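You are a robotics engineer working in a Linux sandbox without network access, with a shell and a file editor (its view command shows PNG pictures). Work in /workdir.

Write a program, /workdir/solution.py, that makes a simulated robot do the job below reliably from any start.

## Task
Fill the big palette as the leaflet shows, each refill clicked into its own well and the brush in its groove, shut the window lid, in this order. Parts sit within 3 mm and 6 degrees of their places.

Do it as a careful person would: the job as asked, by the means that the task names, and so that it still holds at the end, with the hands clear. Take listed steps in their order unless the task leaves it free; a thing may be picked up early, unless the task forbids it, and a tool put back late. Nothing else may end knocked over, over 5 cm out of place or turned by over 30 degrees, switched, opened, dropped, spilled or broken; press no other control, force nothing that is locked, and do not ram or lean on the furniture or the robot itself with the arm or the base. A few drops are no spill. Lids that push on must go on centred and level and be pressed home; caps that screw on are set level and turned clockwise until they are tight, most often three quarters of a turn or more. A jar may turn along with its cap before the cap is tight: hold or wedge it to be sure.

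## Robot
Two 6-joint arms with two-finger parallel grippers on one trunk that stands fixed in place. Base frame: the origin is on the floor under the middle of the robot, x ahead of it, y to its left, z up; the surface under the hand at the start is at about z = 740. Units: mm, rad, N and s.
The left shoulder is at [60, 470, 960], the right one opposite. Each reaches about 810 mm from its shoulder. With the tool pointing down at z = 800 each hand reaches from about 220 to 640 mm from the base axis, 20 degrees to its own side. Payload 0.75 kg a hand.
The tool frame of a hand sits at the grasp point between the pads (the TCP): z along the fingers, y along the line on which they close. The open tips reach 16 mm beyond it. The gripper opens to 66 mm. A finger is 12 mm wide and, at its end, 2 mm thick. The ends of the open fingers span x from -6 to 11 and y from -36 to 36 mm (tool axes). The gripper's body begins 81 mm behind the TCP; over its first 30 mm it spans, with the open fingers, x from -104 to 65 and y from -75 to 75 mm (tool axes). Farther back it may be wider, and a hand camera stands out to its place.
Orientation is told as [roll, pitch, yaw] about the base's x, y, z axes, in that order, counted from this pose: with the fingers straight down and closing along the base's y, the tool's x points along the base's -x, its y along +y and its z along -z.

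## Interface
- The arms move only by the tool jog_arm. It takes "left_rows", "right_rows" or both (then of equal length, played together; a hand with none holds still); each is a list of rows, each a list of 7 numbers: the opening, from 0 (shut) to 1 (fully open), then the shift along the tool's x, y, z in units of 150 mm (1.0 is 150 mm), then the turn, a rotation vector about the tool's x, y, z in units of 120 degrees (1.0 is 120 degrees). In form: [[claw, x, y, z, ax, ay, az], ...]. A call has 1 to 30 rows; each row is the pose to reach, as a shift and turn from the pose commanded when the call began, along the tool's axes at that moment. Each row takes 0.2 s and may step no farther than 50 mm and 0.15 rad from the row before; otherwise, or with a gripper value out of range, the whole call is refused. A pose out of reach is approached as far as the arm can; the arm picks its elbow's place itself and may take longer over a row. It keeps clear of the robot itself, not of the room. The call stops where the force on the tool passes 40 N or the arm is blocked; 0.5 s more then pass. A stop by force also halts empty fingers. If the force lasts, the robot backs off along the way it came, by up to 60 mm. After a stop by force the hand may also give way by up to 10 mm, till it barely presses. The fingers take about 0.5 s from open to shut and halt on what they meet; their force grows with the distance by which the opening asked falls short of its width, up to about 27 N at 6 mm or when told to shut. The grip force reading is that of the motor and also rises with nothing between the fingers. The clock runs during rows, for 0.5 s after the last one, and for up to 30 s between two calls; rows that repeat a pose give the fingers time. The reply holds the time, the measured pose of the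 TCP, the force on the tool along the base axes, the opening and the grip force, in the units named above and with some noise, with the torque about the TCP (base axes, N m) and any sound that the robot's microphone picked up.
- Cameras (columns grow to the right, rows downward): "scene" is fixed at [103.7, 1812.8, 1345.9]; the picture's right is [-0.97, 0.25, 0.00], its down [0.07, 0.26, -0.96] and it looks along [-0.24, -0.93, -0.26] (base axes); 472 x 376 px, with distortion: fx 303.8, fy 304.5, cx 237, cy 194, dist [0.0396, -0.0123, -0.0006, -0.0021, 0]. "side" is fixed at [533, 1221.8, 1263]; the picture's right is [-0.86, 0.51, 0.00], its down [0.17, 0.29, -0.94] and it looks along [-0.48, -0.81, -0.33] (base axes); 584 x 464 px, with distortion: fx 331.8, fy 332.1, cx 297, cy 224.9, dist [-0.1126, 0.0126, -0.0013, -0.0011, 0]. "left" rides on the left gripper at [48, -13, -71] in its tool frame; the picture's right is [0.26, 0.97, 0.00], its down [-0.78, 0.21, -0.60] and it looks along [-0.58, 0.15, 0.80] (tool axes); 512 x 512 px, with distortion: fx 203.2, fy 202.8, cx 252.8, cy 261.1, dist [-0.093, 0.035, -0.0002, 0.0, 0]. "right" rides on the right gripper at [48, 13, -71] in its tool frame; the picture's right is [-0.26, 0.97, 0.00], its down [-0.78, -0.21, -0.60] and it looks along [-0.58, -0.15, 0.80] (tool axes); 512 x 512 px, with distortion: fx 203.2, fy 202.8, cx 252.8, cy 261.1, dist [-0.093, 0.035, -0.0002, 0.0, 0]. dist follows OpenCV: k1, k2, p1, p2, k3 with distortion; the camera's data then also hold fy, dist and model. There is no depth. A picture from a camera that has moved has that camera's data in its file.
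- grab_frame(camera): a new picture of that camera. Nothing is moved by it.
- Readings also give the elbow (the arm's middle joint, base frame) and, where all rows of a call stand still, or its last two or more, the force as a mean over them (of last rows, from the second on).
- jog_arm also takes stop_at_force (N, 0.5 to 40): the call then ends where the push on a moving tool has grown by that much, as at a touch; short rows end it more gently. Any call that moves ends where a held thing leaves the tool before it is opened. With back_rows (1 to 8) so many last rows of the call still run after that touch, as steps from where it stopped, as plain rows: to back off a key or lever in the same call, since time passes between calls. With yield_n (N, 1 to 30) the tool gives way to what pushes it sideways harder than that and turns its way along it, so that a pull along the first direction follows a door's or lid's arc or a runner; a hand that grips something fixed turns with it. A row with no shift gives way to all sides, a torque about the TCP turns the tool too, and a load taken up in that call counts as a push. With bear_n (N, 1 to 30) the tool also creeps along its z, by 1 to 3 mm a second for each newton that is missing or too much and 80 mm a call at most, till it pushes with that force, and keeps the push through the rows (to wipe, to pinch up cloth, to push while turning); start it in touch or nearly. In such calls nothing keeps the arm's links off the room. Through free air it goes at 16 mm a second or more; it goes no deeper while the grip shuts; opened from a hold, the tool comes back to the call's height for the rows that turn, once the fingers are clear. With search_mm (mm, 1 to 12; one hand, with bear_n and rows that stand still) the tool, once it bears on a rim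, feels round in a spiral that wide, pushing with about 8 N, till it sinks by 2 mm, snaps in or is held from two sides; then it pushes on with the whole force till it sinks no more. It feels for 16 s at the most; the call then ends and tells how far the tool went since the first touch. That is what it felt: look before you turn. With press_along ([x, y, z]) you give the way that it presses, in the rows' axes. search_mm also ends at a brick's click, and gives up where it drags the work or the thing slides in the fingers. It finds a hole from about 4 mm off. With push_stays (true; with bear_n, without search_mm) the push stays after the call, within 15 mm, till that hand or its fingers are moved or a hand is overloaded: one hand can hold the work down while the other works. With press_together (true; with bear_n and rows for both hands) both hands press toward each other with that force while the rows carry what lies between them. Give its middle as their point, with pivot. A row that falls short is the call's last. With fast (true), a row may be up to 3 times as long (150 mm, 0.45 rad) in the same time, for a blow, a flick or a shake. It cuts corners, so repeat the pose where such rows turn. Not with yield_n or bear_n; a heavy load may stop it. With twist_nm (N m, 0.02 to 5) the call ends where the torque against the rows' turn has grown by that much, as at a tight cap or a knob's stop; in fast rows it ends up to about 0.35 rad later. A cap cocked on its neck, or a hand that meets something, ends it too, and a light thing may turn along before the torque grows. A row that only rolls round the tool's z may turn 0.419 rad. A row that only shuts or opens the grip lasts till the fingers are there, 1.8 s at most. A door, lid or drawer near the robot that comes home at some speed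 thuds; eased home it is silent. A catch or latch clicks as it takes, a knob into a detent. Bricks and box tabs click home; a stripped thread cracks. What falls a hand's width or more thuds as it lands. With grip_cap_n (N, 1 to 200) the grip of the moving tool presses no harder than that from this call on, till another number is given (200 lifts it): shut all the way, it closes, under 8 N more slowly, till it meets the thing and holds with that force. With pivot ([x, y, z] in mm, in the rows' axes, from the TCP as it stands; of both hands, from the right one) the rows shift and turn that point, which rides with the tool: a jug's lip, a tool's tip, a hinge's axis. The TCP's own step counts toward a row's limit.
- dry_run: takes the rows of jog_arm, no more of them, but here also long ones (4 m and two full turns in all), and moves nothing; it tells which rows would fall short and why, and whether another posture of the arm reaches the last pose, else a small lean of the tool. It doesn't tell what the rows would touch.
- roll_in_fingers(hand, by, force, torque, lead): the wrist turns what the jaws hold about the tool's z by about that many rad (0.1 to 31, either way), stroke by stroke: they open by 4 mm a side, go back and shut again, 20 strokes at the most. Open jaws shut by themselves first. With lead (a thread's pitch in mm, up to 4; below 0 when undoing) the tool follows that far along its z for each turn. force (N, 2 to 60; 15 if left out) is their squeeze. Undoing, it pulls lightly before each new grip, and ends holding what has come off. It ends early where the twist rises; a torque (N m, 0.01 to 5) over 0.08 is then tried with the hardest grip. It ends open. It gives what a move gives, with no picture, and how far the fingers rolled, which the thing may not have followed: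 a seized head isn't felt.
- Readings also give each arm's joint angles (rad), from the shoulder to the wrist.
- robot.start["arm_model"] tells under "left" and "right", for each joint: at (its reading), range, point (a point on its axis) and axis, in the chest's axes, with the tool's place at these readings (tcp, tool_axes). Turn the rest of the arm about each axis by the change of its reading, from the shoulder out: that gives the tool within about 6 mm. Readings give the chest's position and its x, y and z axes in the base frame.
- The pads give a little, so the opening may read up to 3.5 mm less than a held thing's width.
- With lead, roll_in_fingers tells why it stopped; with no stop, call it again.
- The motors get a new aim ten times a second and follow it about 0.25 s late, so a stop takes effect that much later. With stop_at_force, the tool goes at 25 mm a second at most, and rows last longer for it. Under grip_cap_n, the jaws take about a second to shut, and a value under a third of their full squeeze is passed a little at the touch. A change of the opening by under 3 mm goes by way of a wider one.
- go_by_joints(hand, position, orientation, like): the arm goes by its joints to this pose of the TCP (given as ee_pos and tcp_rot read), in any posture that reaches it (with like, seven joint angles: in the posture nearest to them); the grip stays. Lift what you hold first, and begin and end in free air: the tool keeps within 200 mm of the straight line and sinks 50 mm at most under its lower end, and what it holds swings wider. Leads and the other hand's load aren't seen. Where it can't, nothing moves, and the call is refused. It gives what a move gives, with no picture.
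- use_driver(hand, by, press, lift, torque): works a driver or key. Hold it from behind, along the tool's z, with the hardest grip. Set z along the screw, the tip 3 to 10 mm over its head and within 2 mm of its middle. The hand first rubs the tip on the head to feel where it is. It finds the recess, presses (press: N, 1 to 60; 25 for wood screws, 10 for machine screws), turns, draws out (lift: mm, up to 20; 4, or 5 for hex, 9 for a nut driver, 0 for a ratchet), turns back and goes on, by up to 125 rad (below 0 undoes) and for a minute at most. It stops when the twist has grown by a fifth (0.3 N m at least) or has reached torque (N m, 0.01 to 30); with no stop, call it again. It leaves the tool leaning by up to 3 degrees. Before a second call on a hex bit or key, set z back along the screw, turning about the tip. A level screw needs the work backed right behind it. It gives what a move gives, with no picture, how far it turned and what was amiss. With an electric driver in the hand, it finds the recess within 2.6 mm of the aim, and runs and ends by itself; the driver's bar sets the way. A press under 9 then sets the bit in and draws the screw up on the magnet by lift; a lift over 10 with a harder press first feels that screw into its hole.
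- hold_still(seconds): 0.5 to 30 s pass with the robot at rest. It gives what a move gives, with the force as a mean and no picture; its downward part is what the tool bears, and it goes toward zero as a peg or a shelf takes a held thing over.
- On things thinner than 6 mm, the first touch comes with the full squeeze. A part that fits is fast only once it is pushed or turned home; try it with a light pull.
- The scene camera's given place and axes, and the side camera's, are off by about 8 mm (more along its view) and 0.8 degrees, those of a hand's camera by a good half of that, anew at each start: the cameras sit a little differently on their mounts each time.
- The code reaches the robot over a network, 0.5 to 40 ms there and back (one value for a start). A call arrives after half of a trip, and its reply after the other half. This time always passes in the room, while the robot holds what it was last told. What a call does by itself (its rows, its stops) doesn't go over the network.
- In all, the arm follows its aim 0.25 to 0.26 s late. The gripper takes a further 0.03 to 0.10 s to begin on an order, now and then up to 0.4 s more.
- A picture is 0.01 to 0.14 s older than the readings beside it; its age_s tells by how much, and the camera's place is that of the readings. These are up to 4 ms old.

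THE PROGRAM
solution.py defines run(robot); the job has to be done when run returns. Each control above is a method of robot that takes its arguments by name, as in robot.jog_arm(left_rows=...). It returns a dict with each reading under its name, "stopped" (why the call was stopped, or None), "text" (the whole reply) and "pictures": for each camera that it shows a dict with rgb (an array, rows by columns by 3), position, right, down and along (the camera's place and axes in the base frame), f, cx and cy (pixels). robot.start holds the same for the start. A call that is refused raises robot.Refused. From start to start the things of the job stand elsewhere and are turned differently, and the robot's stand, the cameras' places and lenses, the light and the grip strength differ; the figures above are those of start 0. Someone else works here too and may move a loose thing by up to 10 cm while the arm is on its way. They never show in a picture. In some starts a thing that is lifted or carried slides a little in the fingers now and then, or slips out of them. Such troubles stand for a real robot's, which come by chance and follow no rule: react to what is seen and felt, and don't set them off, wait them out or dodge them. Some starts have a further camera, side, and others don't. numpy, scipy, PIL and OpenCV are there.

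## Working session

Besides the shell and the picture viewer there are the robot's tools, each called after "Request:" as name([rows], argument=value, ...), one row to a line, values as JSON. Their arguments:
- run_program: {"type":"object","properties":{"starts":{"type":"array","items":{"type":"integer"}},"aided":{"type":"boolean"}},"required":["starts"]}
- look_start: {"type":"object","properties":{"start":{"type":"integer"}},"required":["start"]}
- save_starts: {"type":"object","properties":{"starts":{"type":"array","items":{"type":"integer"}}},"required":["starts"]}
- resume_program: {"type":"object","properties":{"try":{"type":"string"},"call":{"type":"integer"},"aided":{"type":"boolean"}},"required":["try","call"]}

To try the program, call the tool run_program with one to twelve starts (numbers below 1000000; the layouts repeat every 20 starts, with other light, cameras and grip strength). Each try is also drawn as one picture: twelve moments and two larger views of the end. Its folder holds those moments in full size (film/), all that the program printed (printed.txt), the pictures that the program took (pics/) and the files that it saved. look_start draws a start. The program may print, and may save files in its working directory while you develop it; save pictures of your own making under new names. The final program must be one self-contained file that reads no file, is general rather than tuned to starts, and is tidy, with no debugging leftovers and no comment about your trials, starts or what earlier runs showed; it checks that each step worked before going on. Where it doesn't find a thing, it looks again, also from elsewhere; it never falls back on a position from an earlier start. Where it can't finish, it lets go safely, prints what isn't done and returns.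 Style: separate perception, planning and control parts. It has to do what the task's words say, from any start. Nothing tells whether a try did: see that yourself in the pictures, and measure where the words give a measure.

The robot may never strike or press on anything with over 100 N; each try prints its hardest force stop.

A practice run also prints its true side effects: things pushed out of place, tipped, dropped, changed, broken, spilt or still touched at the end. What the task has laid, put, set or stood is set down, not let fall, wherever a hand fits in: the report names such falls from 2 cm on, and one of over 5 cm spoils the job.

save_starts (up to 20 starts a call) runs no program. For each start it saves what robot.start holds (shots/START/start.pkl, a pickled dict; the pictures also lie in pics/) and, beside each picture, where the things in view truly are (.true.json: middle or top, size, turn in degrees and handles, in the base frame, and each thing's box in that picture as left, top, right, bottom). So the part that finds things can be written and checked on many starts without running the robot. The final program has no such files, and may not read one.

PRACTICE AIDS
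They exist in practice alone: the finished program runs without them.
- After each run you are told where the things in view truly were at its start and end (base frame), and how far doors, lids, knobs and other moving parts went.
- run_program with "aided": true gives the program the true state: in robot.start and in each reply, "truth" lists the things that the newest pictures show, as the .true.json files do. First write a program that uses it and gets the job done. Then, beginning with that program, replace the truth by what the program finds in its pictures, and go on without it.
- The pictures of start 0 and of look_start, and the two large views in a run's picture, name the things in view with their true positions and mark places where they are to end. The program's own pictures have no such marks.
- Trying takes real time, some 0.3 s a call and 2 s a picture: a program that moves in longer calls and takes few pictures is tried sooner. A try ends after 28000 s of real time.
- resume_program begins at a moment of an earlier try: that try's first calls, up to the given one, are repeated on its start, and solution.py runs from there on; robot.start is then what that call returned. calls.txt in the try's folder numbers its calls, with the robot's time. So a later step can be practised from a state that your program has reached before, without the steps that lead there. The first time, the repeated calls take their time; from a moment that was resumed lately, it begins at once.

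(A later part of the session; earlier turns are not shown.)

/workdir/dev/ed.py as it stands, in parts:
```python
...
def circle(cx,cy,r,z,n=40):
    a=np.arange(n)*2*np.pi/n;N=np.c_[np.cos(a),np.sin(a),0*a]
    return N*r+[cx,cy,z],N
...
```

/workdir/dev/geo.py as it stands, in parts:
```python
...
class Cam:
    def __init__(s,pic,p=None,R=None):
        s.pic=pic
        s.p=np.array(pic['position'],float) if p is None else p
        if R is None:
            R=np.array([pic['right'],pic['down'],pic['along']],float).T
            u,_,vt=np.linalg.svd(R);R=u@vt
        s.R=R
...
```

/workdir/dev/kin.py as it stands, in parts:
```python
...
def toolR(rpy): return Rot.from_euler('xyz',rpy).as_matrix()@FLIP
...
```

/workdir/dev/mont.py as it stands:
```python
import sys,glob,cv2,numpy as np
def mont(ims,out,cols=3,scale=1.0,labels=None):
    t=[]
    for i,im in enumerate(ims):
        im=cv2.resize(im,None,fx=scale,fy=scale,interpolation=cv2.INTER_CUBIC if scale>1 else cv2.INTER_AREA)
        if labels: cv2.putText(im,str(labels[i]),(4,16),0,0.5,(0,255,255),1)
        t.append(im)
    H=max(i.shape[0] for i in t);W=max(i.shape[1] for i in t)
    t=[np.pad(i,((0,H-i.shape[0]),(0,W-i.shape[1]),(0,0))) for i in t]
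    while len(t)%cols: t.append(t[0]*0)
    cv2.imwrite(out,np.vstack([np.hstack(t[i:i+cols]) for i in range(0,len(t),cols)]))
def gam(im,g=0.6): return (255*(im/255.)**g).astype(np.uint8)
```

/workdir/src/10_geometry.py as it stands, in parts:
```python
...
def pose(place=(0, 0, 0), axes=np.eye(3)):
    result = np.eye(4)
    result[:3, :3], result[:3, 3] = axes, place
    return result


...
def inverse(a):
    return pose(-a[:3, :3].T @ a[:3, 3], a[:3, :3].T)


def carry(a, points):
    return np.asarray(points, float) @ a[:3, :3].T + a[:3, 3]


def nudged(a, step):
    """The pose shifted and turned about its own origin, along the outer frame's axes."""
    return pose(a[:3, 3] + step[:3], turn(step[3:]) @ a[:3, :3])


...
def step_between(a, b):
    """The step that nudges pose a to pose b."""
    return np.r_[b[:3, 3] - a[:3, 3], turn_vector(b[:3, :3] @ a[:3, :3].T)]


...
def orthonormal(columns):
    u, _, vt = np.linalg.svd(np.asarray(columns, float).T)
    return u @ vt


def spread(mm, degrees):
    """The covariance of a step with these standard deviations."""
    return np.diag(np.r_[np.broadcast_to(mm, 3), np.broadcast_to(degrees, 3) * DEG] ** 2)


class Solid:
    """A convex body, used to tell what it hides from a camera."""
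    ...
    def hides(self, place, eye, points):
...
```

```bash
cd /workdir; cat > src/20_parts.py <<'EOF'


# ======================================================================================
# The shapes of the product and of the gripper.
#
# All places are given in the palette's frame: the origin is the middle of its top face,
# x points to the hinge and z up. A hand's frame has the tool's axes and its origin
# between the fingertips. A refill's frame lies in the middle of its top face.
# ======================================================================================

@dataclass(frozen=True)
class Shape:
    name: str
    half_x: float
    half_y: float
    is_round: bool

    def outline(self, spacing, grow=0.0):
        return outline(self.half_x + grow, self.half_y + grow, self.is_round, spacing)

    def solid(self, height, margin):
        rim = outline(self.half_x, self.half_y, self.is_round, 7.0, corner=0.0)[0]
        return Solid(np.vstack([rim, rim - UP * height]), margin)


OBLONG = Shape("highlighter", 24.6, 14.1, False)
ROUND = Shape("eyeshadow", 13.0, 13.0, True)
REFILL_HEIGHT = 8.0
REFILL_RIM = 0.8
REFILL_SOLIDS = {shape: shape.solid(REFILL_HEIGHT, 1.2) for shape in (OBLONG, ROUND)}

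PALETTE = Shape("palette", 67.4, 111.2, False)
PALETTE_HEIGHT = 8.0
PALETTE_SOLID = PALETTE.solid(PALETTE_HEIGHT, -0.5)
WELL_DEPTH, WELL_CHAMFER, WELL_PLAY = 3.0, 1.0, 0.3
SEATED_TOP = REFILL_HEIGHT - WELL_DEPTH
WELLS = ([(OBLONG, np.array([-36.0, (2.5 - i) * 34.7, 0.0])) for i in range(6)]
         + [(ROUND, np.array([46.3, (3 - i) * 30.5, 0.0])) for i in range(7)])
GROOVE = Shape("groove", 6.2, 71.1, False)
GROOVE_MIDDLE = np.array([10.8, 0.0, 0.0])

BOARD = Shape("board", 150.0, 295.0, False)
BOARD_MIDDLE = np.array([70.0, 0.0, -PALETTE_HEIGHT])
PALETTE_OVER_FLOOR = 756.0

TIPS_IN_TOOL = pose((3.8, 0.0, 16.7))
FULL_OPENING = 66.0
FINGER_EDGES = (((3.4, 0.1, 0.15), (-4.9, -0.04, -0.15), 0.15, 8),
                ((-4.9, -0.04, -0.15), (-25.85, 5.8, -57.75), 0.04, 30),
                ((10.4, 13.96, -27.75), (5.1, 2.8, -1.75), 0.06, 20))
FINGER_PARTS = ([(x, y, 0) for x in (-5, 5) for y in (0, 2)]
                + [(x, y, -70) for x in (-30, 21) for y in (7, 32)],
                [(x, y, z) for x in (-26, 28) for y in (6, 31) for z in (-54, -100)])
FINGER_SOLIDS = {side: [Solid(np.multiply(part, (1, side, 1)), 1.5) for part in FINGER_PARTS]
                 for side in (-1, 1)}
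EOF
cat > src/30_edges.py <<'EOF'


# ======================================================================================
# Perception: fitting the edges of a known shape to a picture.
# ======================================================================================

class Picture:
    """A camera picture in Lab colours, with its lens. Points are in the camera's frame."""

    def __init__(self, data):
        self.lab = cv2.cvtColor(np.asarray(data["rgb"], np.float32) / 255, cv2.COLOR_RGB2Lab)
        self.size = np.array(self.lab.shape[1::-1])
        self.focus = np.array([data["f"], data.get("fy", data["f"])])
        self.middle = np.array([data["cx"], data["cy"]])
        self.distortion = np.asarray(data.get("dist", np.zeros(5)), float)
        self.camera_as_read = pose(data["position"],
                                   orthonormal([data["right"], data["down"], data["along"]]))

    def project(self, points):
        flat = np.clip(points[..., :2] / np.maximum(points[..., 2:], 1e-3), -3, 3)
        x, y = flat[..., 0], flat[..., 1]
        k1, k2, p1, p2, k3 = self.distortion
        r2 = x * x + y * y
        gain = 1 + r2 * (k1 + r2 * (k2 + r2 * k3))
        bent = np.stack([x * gain + 2 * p1 * x * y + p2 * (r2 + 2 * x * x),
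                         y * gain + 2 * p2 * x * y + p1 * (r2 + 2 * y * y)], axis=-1)
        return bent * self.focus + self.middle

    def shows(self, points, border=5):
        pixels = self.project(points)
        inside = ((pixels > border) & (pixels < self.size - 1 - border)).all(axis=-1)
        return inside & (points[..., 2] > 10)

    def sample(self, pixels):
        pixels = np.asarray(pixels, np.float32)
        return cv2.remap(self.lab, pixels[..., 0], pixels[..., 1], cv2.INTER_CUBIC,
                         borderMode=cv2.BORDER_REPLICATE)


@dataclass
class Edges:
    """Points on edges. `tint` weighs the Lab gradient so that a clear edge gives about 1.

    An edge with a `band` is a dark stripe, which reaches that far to both sides."""
    points: np.ndarray
    tangents: np.ndarray
    outward: np.ndarray
    tint: np.ndarray
    band: np.ndarray

    @staticmethod
    def level(points, outward, tint, band=0.0):
        return Edges(points, np.cross(UP, outward), outward,
                     np.broadcast_to(tint, points.shape), np.broadcast_to(band, points.shape))

    @staticmethod
    def joined(groups):
        return Edges(*map(np.vstack, zip(*(vars(group).values() for group in groups))))

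    def __len__(self):
        return len(self.points)

    def __getitem__(self, chosen):
        return Edges(*(values[chosen] for values in vars(self).values()))

    def carried(self, a):
        axes = a[:3, :3].T
        return Edges(carry(a, self.points), self.tangents @ axes, self.outward @ axes,
                     self.tint, self.band @ axes)


@dataclass
class Fit:
    place: np.ndarray
    covariance: np.ndarray
    found: int = 0
    sought: int = 0

    @property
    def share(self):
        return self.found / max(self.sought, 1)


class EdgeFitter:
    """Finds the pose that lays a model's edges on those of a picture.

    Either the edges move (`camera` is then the camera's fixed pose), or the camera does
    (`camera` is then its pose on the moving hand)."""

    PITCH = 0.5
    NOISE = 1.0

    def __init__(self, picture, camera, camera_moves):
        self.picture, self.camera, self.camera_moves = picture, camera, camera_moves
        self.random = np.random.default_rng(0)

    def to_camera(self, place):
        return inverse(place @ self.camera) if self.camera_moves else inverse(self.camera) @ place

    def lay(self, edges, place):
        """Pixels of the edges, their normals there, and how a step shifts them along these."""
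        project, seen = self.picture.project, edges.carried(self.to_camera(place))
        pixels = project(seen.points)
        along = project(seen.points + 0.1 * seen.tangents) - pixels
        normals = np.c_[along[:, 1], -along[:, 0]]
        normals /= np.linalg.norm(normals, axis=1, keepdims=True) + 1e-12
        outward = ((project(seen.points + 0.1 * seen.outward) - pixels) * normals).sum(axis=1)
        normals *= np.where(outward < 0, -1, 1)[:, None]
        widths = 2 * np.abs(((project(seen.points + seen.band) - pixels) * normals).sum(axis=1))
        slopes = np.empty((len(edges), 6))
        for axis, size in enumerate((1e-2,) * 3 + (1e-4,) * 3):
            moved = carry(self.to_camera(nudged(place, np.eye(6)[axis] * size)), edges.points)
            slopes[:, axis] = ((project(moved) - pixels) * normals).sum(axis=1) / size
        return pixels, normals, widths, slopes

    def responses(self, edges, pixels, normals, widths, reach):
        """How much the picture looks like each edge, at offsets along its normal."""
        pad = 16
        steps = int(reach / self.PITCH) + pad
        offsets = np.arange(-steps, steps + 1) * self.PITCH
        line = pixels[:, None] + offsets[:, None] * normals[:, None]
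        side = normals[:, None, ::-1] * (1, -1)
        profile = sum(self.picture.sample(line + k * side) for k in (-1.2, 0.0, 1.2)) / 3
        slope = gaussian_filter1d((profile * edges.tint[:, None]).sum(axis=2), 0.8 / self.PITCH,
                                  axis=1, order=1) / self.PITCH
        half = np.round(np.clip(widths, 2.0, 10.0) / 2 / self.PITCH).astype(int)[:, None]
        columns = np.arange(pad, len(offsets) - pad)[None]
        stripe = (np.take_along_axis(slope, columns + half, 1)
                  - np.take_along_axis(slope, columns - half, 1))
        is_stripe = np.abs(edges.band).any(axis=1, keepdims=True)
        return offsets[pad:-pad], np.where(is_stripe, stripe, slope[:, pad:-pad])

    def search(self, edges, place, covariance):
        """The pose, among those the covariance allows, with the strongest edges."""
        pixels, normals, widths, slopes = self.lay(edges, place)
        root = np.linalg.cholesky(covariance)
        slopes = slopes @ root
        doubt = np.percentile(np.linalg.norm(slopes, axis=1), 80)
        if doubt < 0.8:
            return place
        reach = min(3.5 * doubt + 2, 36)
        offsets, response = self.responses(edges, pixels, normals, widths, reach)
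        strength, rows = np.clip(response, 0, 3) ** 0.7, np.arange(len(edges))
        mean, scatter = np.zeros(6), 1.5 * np.eye(6)
        for _ in range(9):
            blur = np.median(np.linalg.norm(slopes @ scatter, axis=1)) * 0.25
            soft = gaussian_filter1d(strength, max(blur, 0.5) / self.PITCH, axis=1)
            tries = mean + self.random.standard_normal((500, 6)) @ scatter.T
            columns = np.rint((tries @ slopes.T - offsets[0]) / self.PITCH).astype(int)
            score = soft[rows, np.clip(columns, 0, len(offsets) - 1)].sum(axis=1)
            best = tries[np.argsort(0.25 * (tries ** 2).sum(axis=1) - score)[:40]]
            mean = best.mean(axis=0)
            scatter = np.linalg.cholesky(1.3 * np.cov(best.T) + 1e-8 * np.eye(6))
        return nudged(place, root @ mean)

    def match(self, edges, place, reach):
        """For each edge: the offset of its likeliest match, its weight, and the slopes."""
        pixels, normals, widths, slopes = self.lay(edges, place)
        offsets, response = self.responses(edges, pixels, normals, widths, reach + 1)
        middle = response[:, 1:-1]
        is_peak = (middle >= response[:, :-2]) & (middle > response[:, 2:])
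        likely = np.where(is_peak, middle, 0) * np.exp(-0.5 * (offsets[1:-1] / reach) ** 2)
        column, rows = likely.argmax(axis=1) + 1, np.arange(len(edges))
        before, peak, after = (response[rows, column + k] for k in (-1, 0, 1))
        shift = 0.5 * (after - before) / np.maximum(2 * peak - before - after, 1e-6)
        weights = np.clip(peak, 0, 1) ** 2 * (likely.max(axis=1) > 0.3)
        return offsets[column] + np.clip(shift, -1, 1) * self.PITCH, weights, slopes

    def fit(self, edges_at, guess, covariance):
        """Fit the edges that `edges_at(pose)` gives, beginning at a guess."""
        place, prior, edges = guess, np.linalg.inv(covariance), edges_at(guess)
        if len(edges) < 8:
            return Fit(guess, covariance)
        place = self.search(edges, guess, covariance)
        for reach in (3.5, 2.5, 1.5, 1.5):
            edges = edges_at(place) if reach > 2 else edges
            if len(edges) < 8:
                return Fit(guess, covariance)
            offsets, weights, slopes = self.match(edges, place, reach)
            drift, step = step_between(guess, place), np.zeros(6)
            for softness in (reach, reach / 2, reach / 3, reach / 3):
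                misses = offsets - slopes @ step
                trust = weights / (1 + (misses / softness) ** 2) ** 1.5 / self.NOISE ** 2
                information = prior + slopes.T @ (slopes * trust[:, None])
                step = np.linalg.solve(information, slopes.T @ (trust * offsets) - prior @ drift)
            place = nudged(place, step)
        found = int(((np.abs(offsets - slopes @ step) < 0.8) & (weights > 0.25)).sum())
        return Fit(place, np.linalg.inv(information), found, len(edges))


DARK_INSIDE = np.array([0.25, 0.0, 0.0])


def finger_edges(opening):
    groups = []
    for side in (-1, 1):
        for start, end, skip, count in FINGER_EDGES:
            start, end = (np.add(p, (0, opening / 2, 0)) * (1, side, 1) for p in (start, end))
            points = start + np.outer(np.linspace(skip, 1 - skip, count), end - start)
            tangents = np.tile((end - start) / np.linalg.norm(end - start), (count, 1))
            inner = np.array([-1.0, side * (opening / 2 + 12), -35.0])
            outward = (points - inner) / 40
            groups.append(Edges(points, tangents, outward, np.tile(DARK_INSIDE, (count, 1)),
                                0 * points))
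    return Edges.joined(groups)


def hollow_edges(shape, middle, eye):
    """The dark stripe that the chamfer and the wall of a well make, seen from a point."""
    rim, outward = shape.outline(3.5, WELL_PLAY + WELL_CHAMFER)
    rim = rim + middle
    slant = ((rim - eye) * outward).sum(axis=1) / max(eye[2], 1.0)
    foot = rim - outward * WELL_CHAMFER - np.outer(np.where(slant > 0, WELL_DEPTH, WELL_CHAMFER), UP)
    stripes = Edges.level((rim + foot) / 2, outward, (0.55, 0, 0), (rim - foot) / 2)
    return stripes[(slant > -0.35) & (slant < 1.8)]


def palette_edges(eye):
    """The palette's dark outline, but for the side with the hinge."""
    points, outward = PALETTE.outline(4.0)
    near = ((eye - points) * outward).sum(axis=1) > 0
    points = points - np.outer(near * PALETTE_HEIGHT, UP)
    on_straight = np.abs(np.abs(points[:, :2]) - (PALETTE.half_x, PALETTE.half_y)).max(axis=1) > 6
    return Edges.level(points, outward, DARK_INSIDE)[on_straight & (outward[:, 0] < 0.5)]


def board_edges(eye):
    """The grey board's outline on the warmer table top."""
    points, outward = BOARD.outline(9.0)
    points = points + BOARD_MIDDLE
    far = ((eye - points) * outward).sum(axis=1) < 0
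    on_straight = np.abs(np.abs(points - BOARD_MIDDLE)[:, :2] - (BOARD.half_x, BOARD.half_y)).max(axis=1) > 14
    by_lid = (outward[:, 0] > 0.5) & (np.abs(points[:, 1]) < PALETTE.half_y + 25)
    return Edges.level(points, outward, (0, 0.05, 0.4))[far & on_straight & ~by_lid]


def refill_edges(shape, colour, spacing=2.5):
    """The border of a refill's powder; `colour` is its Lab difference from the board."""
    chroma = np.hypot(*colour[1:])
    if chroma > 8:
        tint, inset = np.r_[0, -colour[1:]] / chroma / (0.12 * chroma), REFILL_RIM
    else:
        tint, inset = -np.sign(colour[0]) * DARK_INSIDE, REFILL_RIM * (colour[0] < 0)
    return Edges.level(*shape.outline(spacing, -inset), tint)
EOF
cat > dev/lib.py <<'EOF'
import glob,sys,pickle,time
sys.path.insert(0,'/workdir/dev')
_src=''.join(open(f).read() for f in sorted(glob.glob('/workdir/src/*.py')))
open('/tmp/_sol.py','w').write(_src)
sys.path.insert(0,'/tmp')
from _sol import *
import _sol
from mont import mont,gam
np.set_printoptions(precision=2, suppress=True, linewidth=200)
def bgr(pic): return (np.clip(cv2.cvtColor(pic.lab,cv2.COLOR_Lab2BGR),0,1)**0.7*255).astype(np.uint8)
def draw(pic,pts,s=2,im=None,col=(0,0,255)):
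    if im is None: im=cv2.resize(bgr(pic),None,fx=s,fy=s,interpolation=cv2.INTER_CUBIC)
    for u in pic.project(pts[pic.shows(pts)]): cv2.circle(im,tuple((((u+.5)*s-.5)*16).astype(int)),13,col,-1,cv2.LINE_AA,4)
    return im
EOF
cat > dev/a6.py <<'EOF'
from lib import *
from kin import Kin,toolR
COL=dict(pearl=(30,0,0),gold=(15,0,45),copper=(0,30,40),rose=(8,25,-3),lilac=(2,22,-32),bronze=(-20,16,22),ivory=(25,-3,12),peach=(12,18,35),cherry=(-22,45,22),plum=(-22,32,-32),navy=(-22,10,-42),moss=(-12,-26,22),charcoal=(-30,0,-4))
LAY=dict(pearl=(70,232),gold=(-20,165),copper=(160,232),rose=(160,165),lilac=(-20,232),bronze=(70,165),ivory=(70,-212),peach=(104,-152),cherry=(138,-212),plum=(-32,-152),navy=(2,-212),moss=(172,-152),charcoal=(36,-152))
SH={k:(OBLONG if v[1]>0 else ROUND) for k,v in LAY.items()}
def scene(pic,mount,w,parts='pwbr'):
    def f(hand):
        cam=hand@mount;eye=cam[:3,3]
        G=[]
        if 'p' in parts:G+=[palette_edges(eye)]
        if 'b' in parts:G+=[board_edges(eye)]
        if 'w' in parts:G+=[hollow_edges(s,m,eye) for s,m in WELLS]+[hollow_edges(GROOVE,GROOVE_MIDDLE,eye)]
        if 'r' in parts:G+=[refill_edges(SH[k],np.array(COL[k],float),3.5).carried(pose((*LAY[k],7))) for k in LAY]
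        E=Edges.joined(G);E=E[pic.shows(carry(inverse(cam),E.points))]
        d=E.points-eye;r=np.linalg.norm(d,axis=1);E=E[(eye[2]/r**2*203>0.3)]
        for s in(-1,1):
            for S in FINGER_SOLIDS[s]: E=E[~S.hides(hand@pose((0,s*w/2,0)),eye,E.points)]
        return E
    return f
def read_hand(d,h): return pose(d[h+'_ee_pos'],toolR(d[h+'_tcp_rot']))@TIPS_IN_TOOL
def calib(st,h):
    pic=Picture(st['pictures'][h]);m0=inverse(read_hand(st,h))@pic.camera_as_read
    E=finger_edges(66.);F=EdgeFitter(pic,np.eye(4),True)
    f=F.fit(lambda p:E,m0,spread((3.5,3.5,5),0.35))
    f=F.fit(lambda p:E,f.place,spread((3.5,3.5,5),0.3))
    return f,m0
if __name__=='__main__':
  res={}
  for run in sys.argv[1:]:
    st,P=pickle.load(open(run+'/start.pkl','rb'));L=[l for l in pickle.load(open(run+'/log.pkl','rb')) if l[0]=='pic']
    for h in('right','left'):
        f,m0=calib(st,h);mount=f.place;print(run,h,step_between(m0,mount)/[1,1,1,DEG,DEG,DEG],f.found,f.sought)
        corr=None;out=[];rows=[]
        for l in L:
            if l[1]!=h: continue
            pic=Picture(l[3]['pictures'][h]);rd=pose(-P)@pic.camera_as_read@inverse(m0)
            rd=pose(-P)@read_hand(l[4],h)
            F=EdgeFitter(pic,mount,True);t=time.time()
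            if corr is None:
                cands=[]
                for k in range(12):
                    g=nudged(rd,np.random.default_rng(k).standard_normal(6)*[4,4,4,.04,.04,.04])
                    cands.append(F.fit(scene(pic,mount,66),g,spread(5,2)))
                print([c.found for c in cands]);fit=max(cands,key=lambda c:c.found)
            else: fit=F.fit(scene(pic,mount,66),nudged(rd,corr),spread(3,1))
            fit=F.fit(scene(pic,mount,66),fit.place,spread(3,1))
            if fit.share>.6 or corr is None: corr=step_between(rd,fit.place)
            rows.append((np.array(l[4][h+'_joint angles']),rd,fit,l[4][h+'_wrist_force'],pic))
            if len(sys.argv)==2: print(l[2],rd[:3,3],step_between(rd,fit.place)/[1,1,1,DEG,DEG,DEG],fit.found,fit.sought,np.sqrt(np.diag(fit.covariance))/[1,1,1,DEG,DEG,DEG],round(time.time()-t,2))
        print(np.round([r[2].share for r in rows],2))
        res[run,h]=(st,P,mount,[r[:4] for r in rows])
  pickle.dump(res,open('v/cal.pkl','wb'))
EOF
python3 dev/a6.py runs/005_start0 | cut -c1-170 | head -44
```

```text
runs/005_start0 right [-1.3  -0.59 -1.17  0.59  0.15  0.29] 115 116
[685, 685, 686, 685, 684, 685, 685, 683, 683, 682, 684, 685]
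a [ -3.07 -64.72 132.49] [ 3.69  1.12 -0.91 -2.56 -2.17  4.08] 684 706 [0.31 0.21 0.13 0.07 0.13 0.03] 3.14
a [  1.47 -62.27 107.74] [ 3.29  1.1  -0.67 -2.41 -2.18  4.27] 566 603 [0.2  0.17 0.15 0.07 0.1  0.03] 0.46
hi [-32.06 -92.29  44.17] [ 1.59  1.36 -1.27 -1.99 -1.9   5.02] 458 490 [0.13 0.09 0.16 0.07 0.12 0.04] 0.39
lo [-30.97 -89.97  27.33] [ 1.21  1.73 -1.42 -1.84 -1.99  5.16] 386 416 [0.1  0.08 0.14 0.07 0.14 0.04] 0.37
hi [-34.16 -24.28  47.89] [ 2.21  1.68 -1.12 -1.98 -2.43  4.75] 498 560 [0.14 0.1  0.14 0.06 0.13 0.04] 0.44
lo [-32.03 -20.65  25.48] [ 2.03  1.83 -1.27 -1.85 -2.29  4.76] 416 485 [0.1  0.08 0.13 0.06 0.13 0.04] 0.4
hi [ 46.94 -97.17  41.64] [ 2.36  1.17 -0.6  -2.39 -1.86  4.75] 366 413 [0.12 0.08 0.1  0.06 0.1  0.04] 0.36
lo [ 50.22 -93.38  27.58] [ 2.08  1.3  -0.68 -2.35 -1.75  4.83] 313 334 [0.11 0.07 0.1  0.06 0.11 0.04] 0.32
hi [47.05 -7.65 47.71] [ 2.34  1.39 -1.61 -2.06 -2.25  4.19] 480 506 [0.1  0.1  0.16 0.06 0.09 0.04] 0.42
lo [49.47 -4.7  27.3 ] [ 1.8   1.43 -2.02 -2.02 -2.26  4.3 ] 363 385 [0.07 0.08 0.15 0.07 0.09 0.04] 0.35
hi [-33.57  42.72  37.14] [ 1.61  1.56 -1.83 -1.86 -2.73  4.53] 401 461 [0.13 0.09 0.15 0.06 0.14 0.05] 0.39
lo [-31.41  47.31  26.59] [ 1.17  1.62 -1.68 -1.82 -2.83  4.52] 353 405 [0.12 0.08 0.16 0.07 0.15 0.05] 0.36
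hi [45.92 55.02 46.99] [ 1.18  1.09 -2.59 -1.95 -2.69  3.9 ] 431 455 [0.11 0.09 0.15 0.07 0.1  0.04] 0.38
lo [47.55 57.59 24.88] [ 0.81  1.26 -2.83 -2.01 -2.58  4.08] 343 357 [0.07 0.07 0.14 0.07 0.1  0.04] 0.31
hi [-35.32 -90.82  45.58] [ 1.48  1.49 -1.33 -1.95 -1.98  5.03] 458 487 [0.13 0.09 0.16 0.07 0.13 0.04] 0.34
lo [-33.63 -87.99  29.24] [ 1.73  1.68 -1.26 -1.86 -1.86  5.11] 404 442 [0.11 0.08 0.14 0.07 0.15 0.04] 0.39
hi [ -28.35 -164.83   44.93] [ 1.59  1.02 -1.08 -1.93 -1.65  5.26] 374 443 [0.13 0.13 0.2  0.09 0.09 0.05] 0.38
lo [ -25.13 -163.6    24.9 ] [ 0.81  1.61 -1.05 -1.83 -1.45  5.41] 307 334 [0.11 0.1  0.19 0.1  0.1  0.05] 0.32
hi [  69.9  -167.8    49.46] [ 0.73  0.4  -0.96 -2.46 -1.59  4.92] 262 296 [0.16 0.11 0.13 0.09 0.11 0.05] 0.25
lo [  73.84 -165.8    29.86] [ 0.56  0.97 -0.83 -2.32 -1.47  5.14] 211 224 [0.12 0.08 0.1  0.08 0.1  0.05] 0.23
hi [ 157.59 -166.85   49.25] [-0.01  0.65 -1.44 -2.94 -1.65  4.57] 86 89 [0.23 0.26 0.25 0.3  0.2  0.1 ] 0.15
lo [ 161.26 -166.45   28.44] [-0.19  1.24 -1.4  -3.07 -1.53  4.73] 67 67 [0.16 0.19 0.25 0.34 0.21 0.12] 0.13
hi [ 160.96 -229.49   41.58] [ 0.03  0.37 -1.01 -2.88 -1.17  4.71] 83 88 [0.35 0.29 0.28 0.26 0.29 0.16] 0.15
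lo [ 162.78 -228.99   27.07] [-0.26  0.56 -0.93 -2.88 -1.13  4.83] 72 75 [0.28 0.22 0.25 0.25 0.27 0.18] 0.13
hi [  74.38 -234.52   45.  ] [ 1.76  0.17  0.2  -2.49 -1.22  5.12] 184 211 [0.24 0.18 0.29 0.15 0.15 0.07] 0.19
lo [  74.8  -233.55   29.17] [ 1.51  0.83 -0.09 -2.54 -1.13  5.19] 160 171 [0.2  0.14 0.24 0.14 0.14 0.08] 0.17
hi [  -5.46 -233.11   48.08] [ 0.6   0.36 -0.75 -2.25 -1.21  5.18] 268 312 [0.22 0.16 0.25 0.12 0.11 0.07] 0.2
lo [  -4.93 -232.44   28.86] [-0.02  1.14 -0.97 -2.17 -0.99  5.44] 214 249 [0.2  0.13 0.21 0.13 0.13 0.07] 0.19
hi [ 47.34 -67.77  48.89] [ 2.1   1.31 -0.88 -2.42 -2.16  4.56] 418 464 [0.14 0.09 0.12 0.06 0.11 0.04] 0.39
lo [ 48.81 -65.73  25.41] [ 1.84  1.14 -0.88 -2.3  -2.29  4.69] 292 323 [0.11 0.07 0.12 0.07 0.12 0.05] 0.26
hi [47.43 23.3  47.83] [ 1.23  1.17 -2.45 -1.96 -2.55  4.13] 435 460 [0.11 0.1  0.16 0.08 0.1  0.04] 0.28
lo [49.84 27.17 26.51] [ 0.99  1.28 -2.32 -2.01 -2.45  4.25] 332 347 [0.07 0.08 0.15 0.07 0.1  0.05] 0.26
hi [-32.38   9.75  38.09] [ 2.73  1.86 -1.66 -1.74 -2.55  4.52] 446 517 [0.12 0.08 0.12 0.06 0.13 0.04] 0.3
lo [-29.27  14.74  25.71] [ 1.87  1.98 -1.42 -1.88 -2.68  4.59] 395 451 [0.1  0.08 0.13 0.06 0.13 0.05] 0.27
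[0.97 0.94 0.93 0.93 0.89 0.86 0.89 0.94 0.95 0.94 0.87 0.87 0.95 0.96 0.94 0.91 0.84 0.92 0.89 0.94 0.97 1.   0.94 0.96 0.87 0.94 0.86 0.86 0.9  0.9  0.95 0.96 0.86 0.88
runs/005_start0 left [ 2.82  0.53  0.38 -0.41 -0.02 -0.2 ] 116 116
[696, 696, 696, 693, 693, 693, 697, 695, 695, 694, 695, 696]
a [ -2.67  62.18 135.69] [ 5.12  5.59  2.56  1.83 -0.1  -3.41] 695 838 [0.29 0.21 0.12 0.06 0.11 0.03] 3.61
a [  0.77  61.31 110.85] [ 5.08  5.81  2.63  1.65 -0.04 -3.49] 583 706 [0.2  0.19 0.15 0.07 0.09 0.03] 0.5
hi [-31.86  89.28  42.09] [ 4.33  6.11  1.59  1.22 -0.1  -3.9 ] 360 508 [0.17 0.12 0.17 0.09 0.17 0.04] 0.4
lo [-31.65  87.14  32.14] [ 4.23  6.1   1.66  1.34  0.09 -3.84] 307 394 [0.16 0.1  0.18 0.1  0.18 0.05] 0.35
hi [-32.95  23.15  49.45] [ 4.88  5.28  2.29  1.68 -0.39 -3.63] 468 593 [0.18 0.11 0.14 0.08 0.15 0.04] 0.45
```

```bash
cd /workdir; ls -la . src dev runs; cat src/10_geometry.py src/20_parts.py
```

```text
.:
total 40
drwxr-xr-x  9 agent agent 4096 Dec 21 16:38 .
drwxr-xr-x 22 root  root  4096 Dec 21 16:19 ..
drwxr-xr-x  2 agent agent 4096 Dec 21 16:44 dev
drwxr-xr-x  2 agent agent 4096 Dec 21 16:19 pics
drwxr-xr-x  9 agent agent 4096 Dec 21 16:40 runs
drwxr-xr-x 22 agent agent 4096 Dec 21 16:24 shots
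-rw-r--r--  1 agent agent 2902 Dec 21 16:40 solution.py
drwxr-xr-x  2 agent agent 4096 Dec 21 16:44 src
drwxr-xr-x  3 agent agent 4096 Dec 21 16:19 start0
drwxr-xr-x  2 agent agent 4096 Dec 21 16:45 v

dev:
total 76
drwxr-xr-x 2 agent agent 4096 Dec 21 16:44 .
drwxr-xr-x 9 agent agent 4096 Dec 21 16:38 ..
-rw-r--r-- 1 agent agent 1096 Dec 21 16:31 a1.py
-rw-r--r-- 1 agent agent 2268 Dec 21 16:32 a2.py
-rw-r--r-- 1 agent agent 4379 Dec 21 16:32 a3.py
-rw-r--r-- 1 agent agent 1328 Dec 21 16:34 a4.py
-rw-r--r-- 1 agent agent  570 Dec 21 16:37 a5.py
-rw-r--r-- 1 agent agent 3239 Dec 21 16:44 a6.py
-rw-r--r-- 1 agent agent 1836 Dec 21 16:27 base.py
-rw-r--r-- 1 agent agent  986 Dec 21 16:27 e1.py
-rw-r--r-- 1 agent agent  615 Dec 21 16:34 e2.py
-rw-r--r-- 1 agent agent 1060 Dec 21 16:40 e3.py
-rw-r--r-- 1 agent agent 1826 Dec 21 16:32 ed.py
-rw-r--r-- 1 agent agent 3790 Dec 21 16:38 fing.py
-rw-r--r-- 1 agent agent 2722 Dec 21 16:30 geo.py
-rw-r--r-- 1 agent agent 1392 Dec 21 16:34 kin.py
-rw-r--r-- 1 agent agent  695 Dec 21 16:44 lib.py
-rw-r--r-- 1 agent agent  651 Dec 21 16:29 mont.py

runs:
total 36
drwxr-xr-x 9 agent agent 4096 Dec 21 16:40 .
drwxr-xr-x 9 agent agent 4096 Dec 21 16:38 ..
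drwxr-xr-x 3 agent agent 4096 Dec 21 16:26 002_start13
drwxr-xr-x 4 agent agent 4096 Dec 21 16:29 003_start0
drwxr-xr-x 4 agent agent 4096 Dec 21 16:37 004_start0
drwxr-xr-x 4 agent agent 4096 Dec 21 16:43 005_start0
drwxr-xr-x 4 agent agent 4096 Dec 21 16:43 005_start13
drwxr-xr-x 4 agent agent 4096 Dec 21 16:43 005_start17
drwxr-xr-x 4 agent agent 4096 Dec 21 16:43 005_start7

src:
total 28
drwxr-xr-x 2 agent agent  4096 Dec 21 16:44 .
drwxr-xr-x 9 agent agent  4096 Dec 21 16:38 ..
-rw-r--r-- 1 agent agent  3667 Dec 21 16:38 10_geometry.py
-rw-r--r-- 1 agent agent  2326 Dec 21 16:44 20_parts.py
-rw-r--r-- 1 agent agent 11756 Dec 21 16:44 30_edges.py
import math
from dataclasses import dataclass, field

import cv2
import numpy as np
from scipy.ndimage import gaussian_filter1d
from scipy.optimize import linear_sum_assignment
from scipy.spatial import ConvexHull
from scipy.spatial.transform import Rotation

DEG = math.pi / 180
UP = np.array([0.0, 0.0, 1.0])


# ======================================================================================
# Geometry. Poses are 4 x 4 matrices, lengths are mm and angles rad.
# ======================================================================================

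def turn(vector):
    """The rotation matrix of a rotation vector."""
    return cv2.Rodrigues(np.asarray(vector, float))[0]


def turn_vector(matrix):
    return Rotation.from_matrix(matrix).as_rotvec()


def pose(place=(0, 0, 0), axes=np.eye(3)):
    result = np.eye(4)
    result[:3, :3], result[:3, 3] = axes, place
    return result


def level_pose(x, y, z, yaw=0.0):
    return pose((x, y, z), turn(UP * yaw))


def inverse(a):
    return pose(-a[:3, :3].T @ a[:3, 3], a[:3, :3].T)


def carry(a, points):
    return np.asarray(points, float) @ a[:3, :3].T + a[:3, 3]


def nudged(a, step):
    """The pose shifted and turned about its own origin, along the outer frame's axes."""
    return pose(a[:3, 3] + step[:3], turn(step[3:]) @ a[:3, :3])


def raised(a, height):
    return pose(a[:3, 3] + UP * height, a[:3, :3])


def step_between(a, b):
    """The step that nudges pose a to pose b."""
    return np.r_[b[:3, 3] - a[:3, 3], turn_vector(b[:3, :3] @ a[:3, :3].T)]


def yaw_of(a):
    return math.atan2(a[1, 0], a[0, 0])


def tilt_of(a):
    return math.acos(np.clip(a[2, 2], -1, 1))


def wrapped(angle, period=2 * math.pi):
    return (angle + period / 2) % period - period / 2


def orthonormal(columns):
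    u, _, vt = np.linalg.svd(np.asarray(columns, float).T)
    return u @ vt


def spread(mm, degrees):
    """The covariance of a step with these standard deviations."""
    return np.diag(np.r_[np.broadcast_to(mm, 3), np.broadcast_to(degrees, 3) * DEG] ** 2)


class Solid:
    """A convex body, used to tell what it hides from a camera."""

    def __init__(self, corners, margin=0.0):
        self.planes = np.unique(ConvexHull(corners).equations.round(6), axis=0)
        self.planes[:, 3] -= margin

    def hides(self, place, eye, points):
        back = inverse(place)
        eye, points = carry(back, eye), carry(back, points)
        start = self.planes[:, :3] @ eye + self.planes[:, 3]
        rate = (points - eye) @ self.planes[:, :3].T
        crossing = -start / np.where(np.abs(rate) < 1e-9, 1e-9, rate)
        enter = np.where(rate < 0, crossing, 0).max(axis=1, initial=0)
        leave = np.where(rate >= 0, crossing, 1).min(axis=1, initial=1)
        return enter < leave


def outline(half_x, half_y, is_round, spacing, corner=2.0):
    """Points round a circle or rectangle in the plane z = 0, and their outward normals."""
    if is_round:
        angles = np.linspace(0, 2 * math.pi, int(2 * math.pi * half_x / spacing), endpoint=False)
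        normals = np.c_[np.cos(angles), np.sin(angles), 0 * angles]
        return normals * half_x, normals
    points, normals = [], []
    for normal, away, half in (((1, 0, 0), half_x, half_y), ((-1, 0, 0), half_x, half_y),
                               ((0, 1, 0), half_y, half_x), ((0, -1, 0), half_y, half_x)):
        along = np.linspace(corner - half, half - corner, max(3, int(2 * half / spacing)))
        points.append(np.multiply(normal, away) + np.outer(along, np.cross(UP, normal)))
        normals.append(np.tile(normal, (len(along), 1)))
    return np.vstack(points), np.vstack(normals).astype(float)


# ======================================================================================
# The shapes of the product and of the gripper.
#
# All places are given in the palette's frame: the origin is the middle of its top face,
# x points to the hinge and z up. A hand's frame has the tool's axes and its origin
# between the fingertips. A refill's frame lies in the middle of its top face.
# ======================================================================================

@dataclass(frozen=True)
class Shape:
    name: str
    half_x: float
    half_y: float
    is_round: bool

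    def outline(self, spacing, grow=0.0):
        return outline(self.half_x + grow, self.half_y + grow, self.is_round, spacing)

    def solid(self, height, margin):
        rim = outline(self.half_x, self.half_y, self.is_round, 7.0, corner=0.0)[0]
        return Solid(np.vstack([rim, rim - UP * height]), margin)


OBLONG = Shape("highlighter", 24.6, 14.1, False)
ROUND = Shape("eyeshadow", 13.0, 13.0, True)
REFILL_HEIGHT = 8.0
REFILL_RIM = 0.8
REFILL_SOLIDS = {shape: shape.solid(REFILL_HEIGHT, 1.2) for shape in (OBLONG, ROUND)}

PALETTE = Shape("palette", 67.4, 111.2, False)
PALETTE_HEIGHT = 8.0
PALETTE_SOLID = PALETTE.solid(PALETTE_HEIGHT, -0.5)
WELL_DEPTH, WELL_CHAMFER, WELL_PLAY = 3.0, 1.0, 0.3
SEATED_TOP = REFILL_HEIGHT - WELL_DEPTH
WELLS = ([(OBLONG, np.array([-36.0, (2.5 - i) * 34.7, 0.0])) for i in range(6)]
         + [(ROUND, np.array([46.3, (3 - i) * 30.5, 0.0])) for i in range(7)])
GROOVE = Shape("groove", 6.2, 71.1, False)
GROOVE_MIDDLE = np.array([10.8, 0.0, 0.0])

BOARD = Shape("board", 150.0, 295.0, False)
BOARD_MIDDLE = np.array([70.0, 0.0, -PALETTE_HEIGHT])
PALETTE_OVER_FLOOR = 756.0

TIPS_IN_TOOL = pose((3.8, 0.0, 16.7))
FULL_OPENING = 66.0
FINGER_EDGES = (((3.4, 0.1, 0.15), (-4.9, -0.04, -0.15), 0.15, 8),
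                ((-4.9, -0.04, -0.15), (-25.85, 5.8, -57.75), 0.04, 30),
                ((10.4, 13.96, -27.75), (5.1, 2.8, -1.75), 0.06, 20))
FINGER_PARTS = ([(x, y, 0) for x in (-5, 5) for y in (0, 2)]
                + [(x, y, -70) for x in (-30, 21) for y in (7, 32)],
                [(x, y, z) for x in (-26, 28) for y in (6, 31) for z in (-54, -100)])
FINGER_SOLIDS = {side: [Solid(np.multiply(part, (1, side, 1)), 1.5) for part in FINGER_PARTS]
                 for side in (-1, 1)}
```

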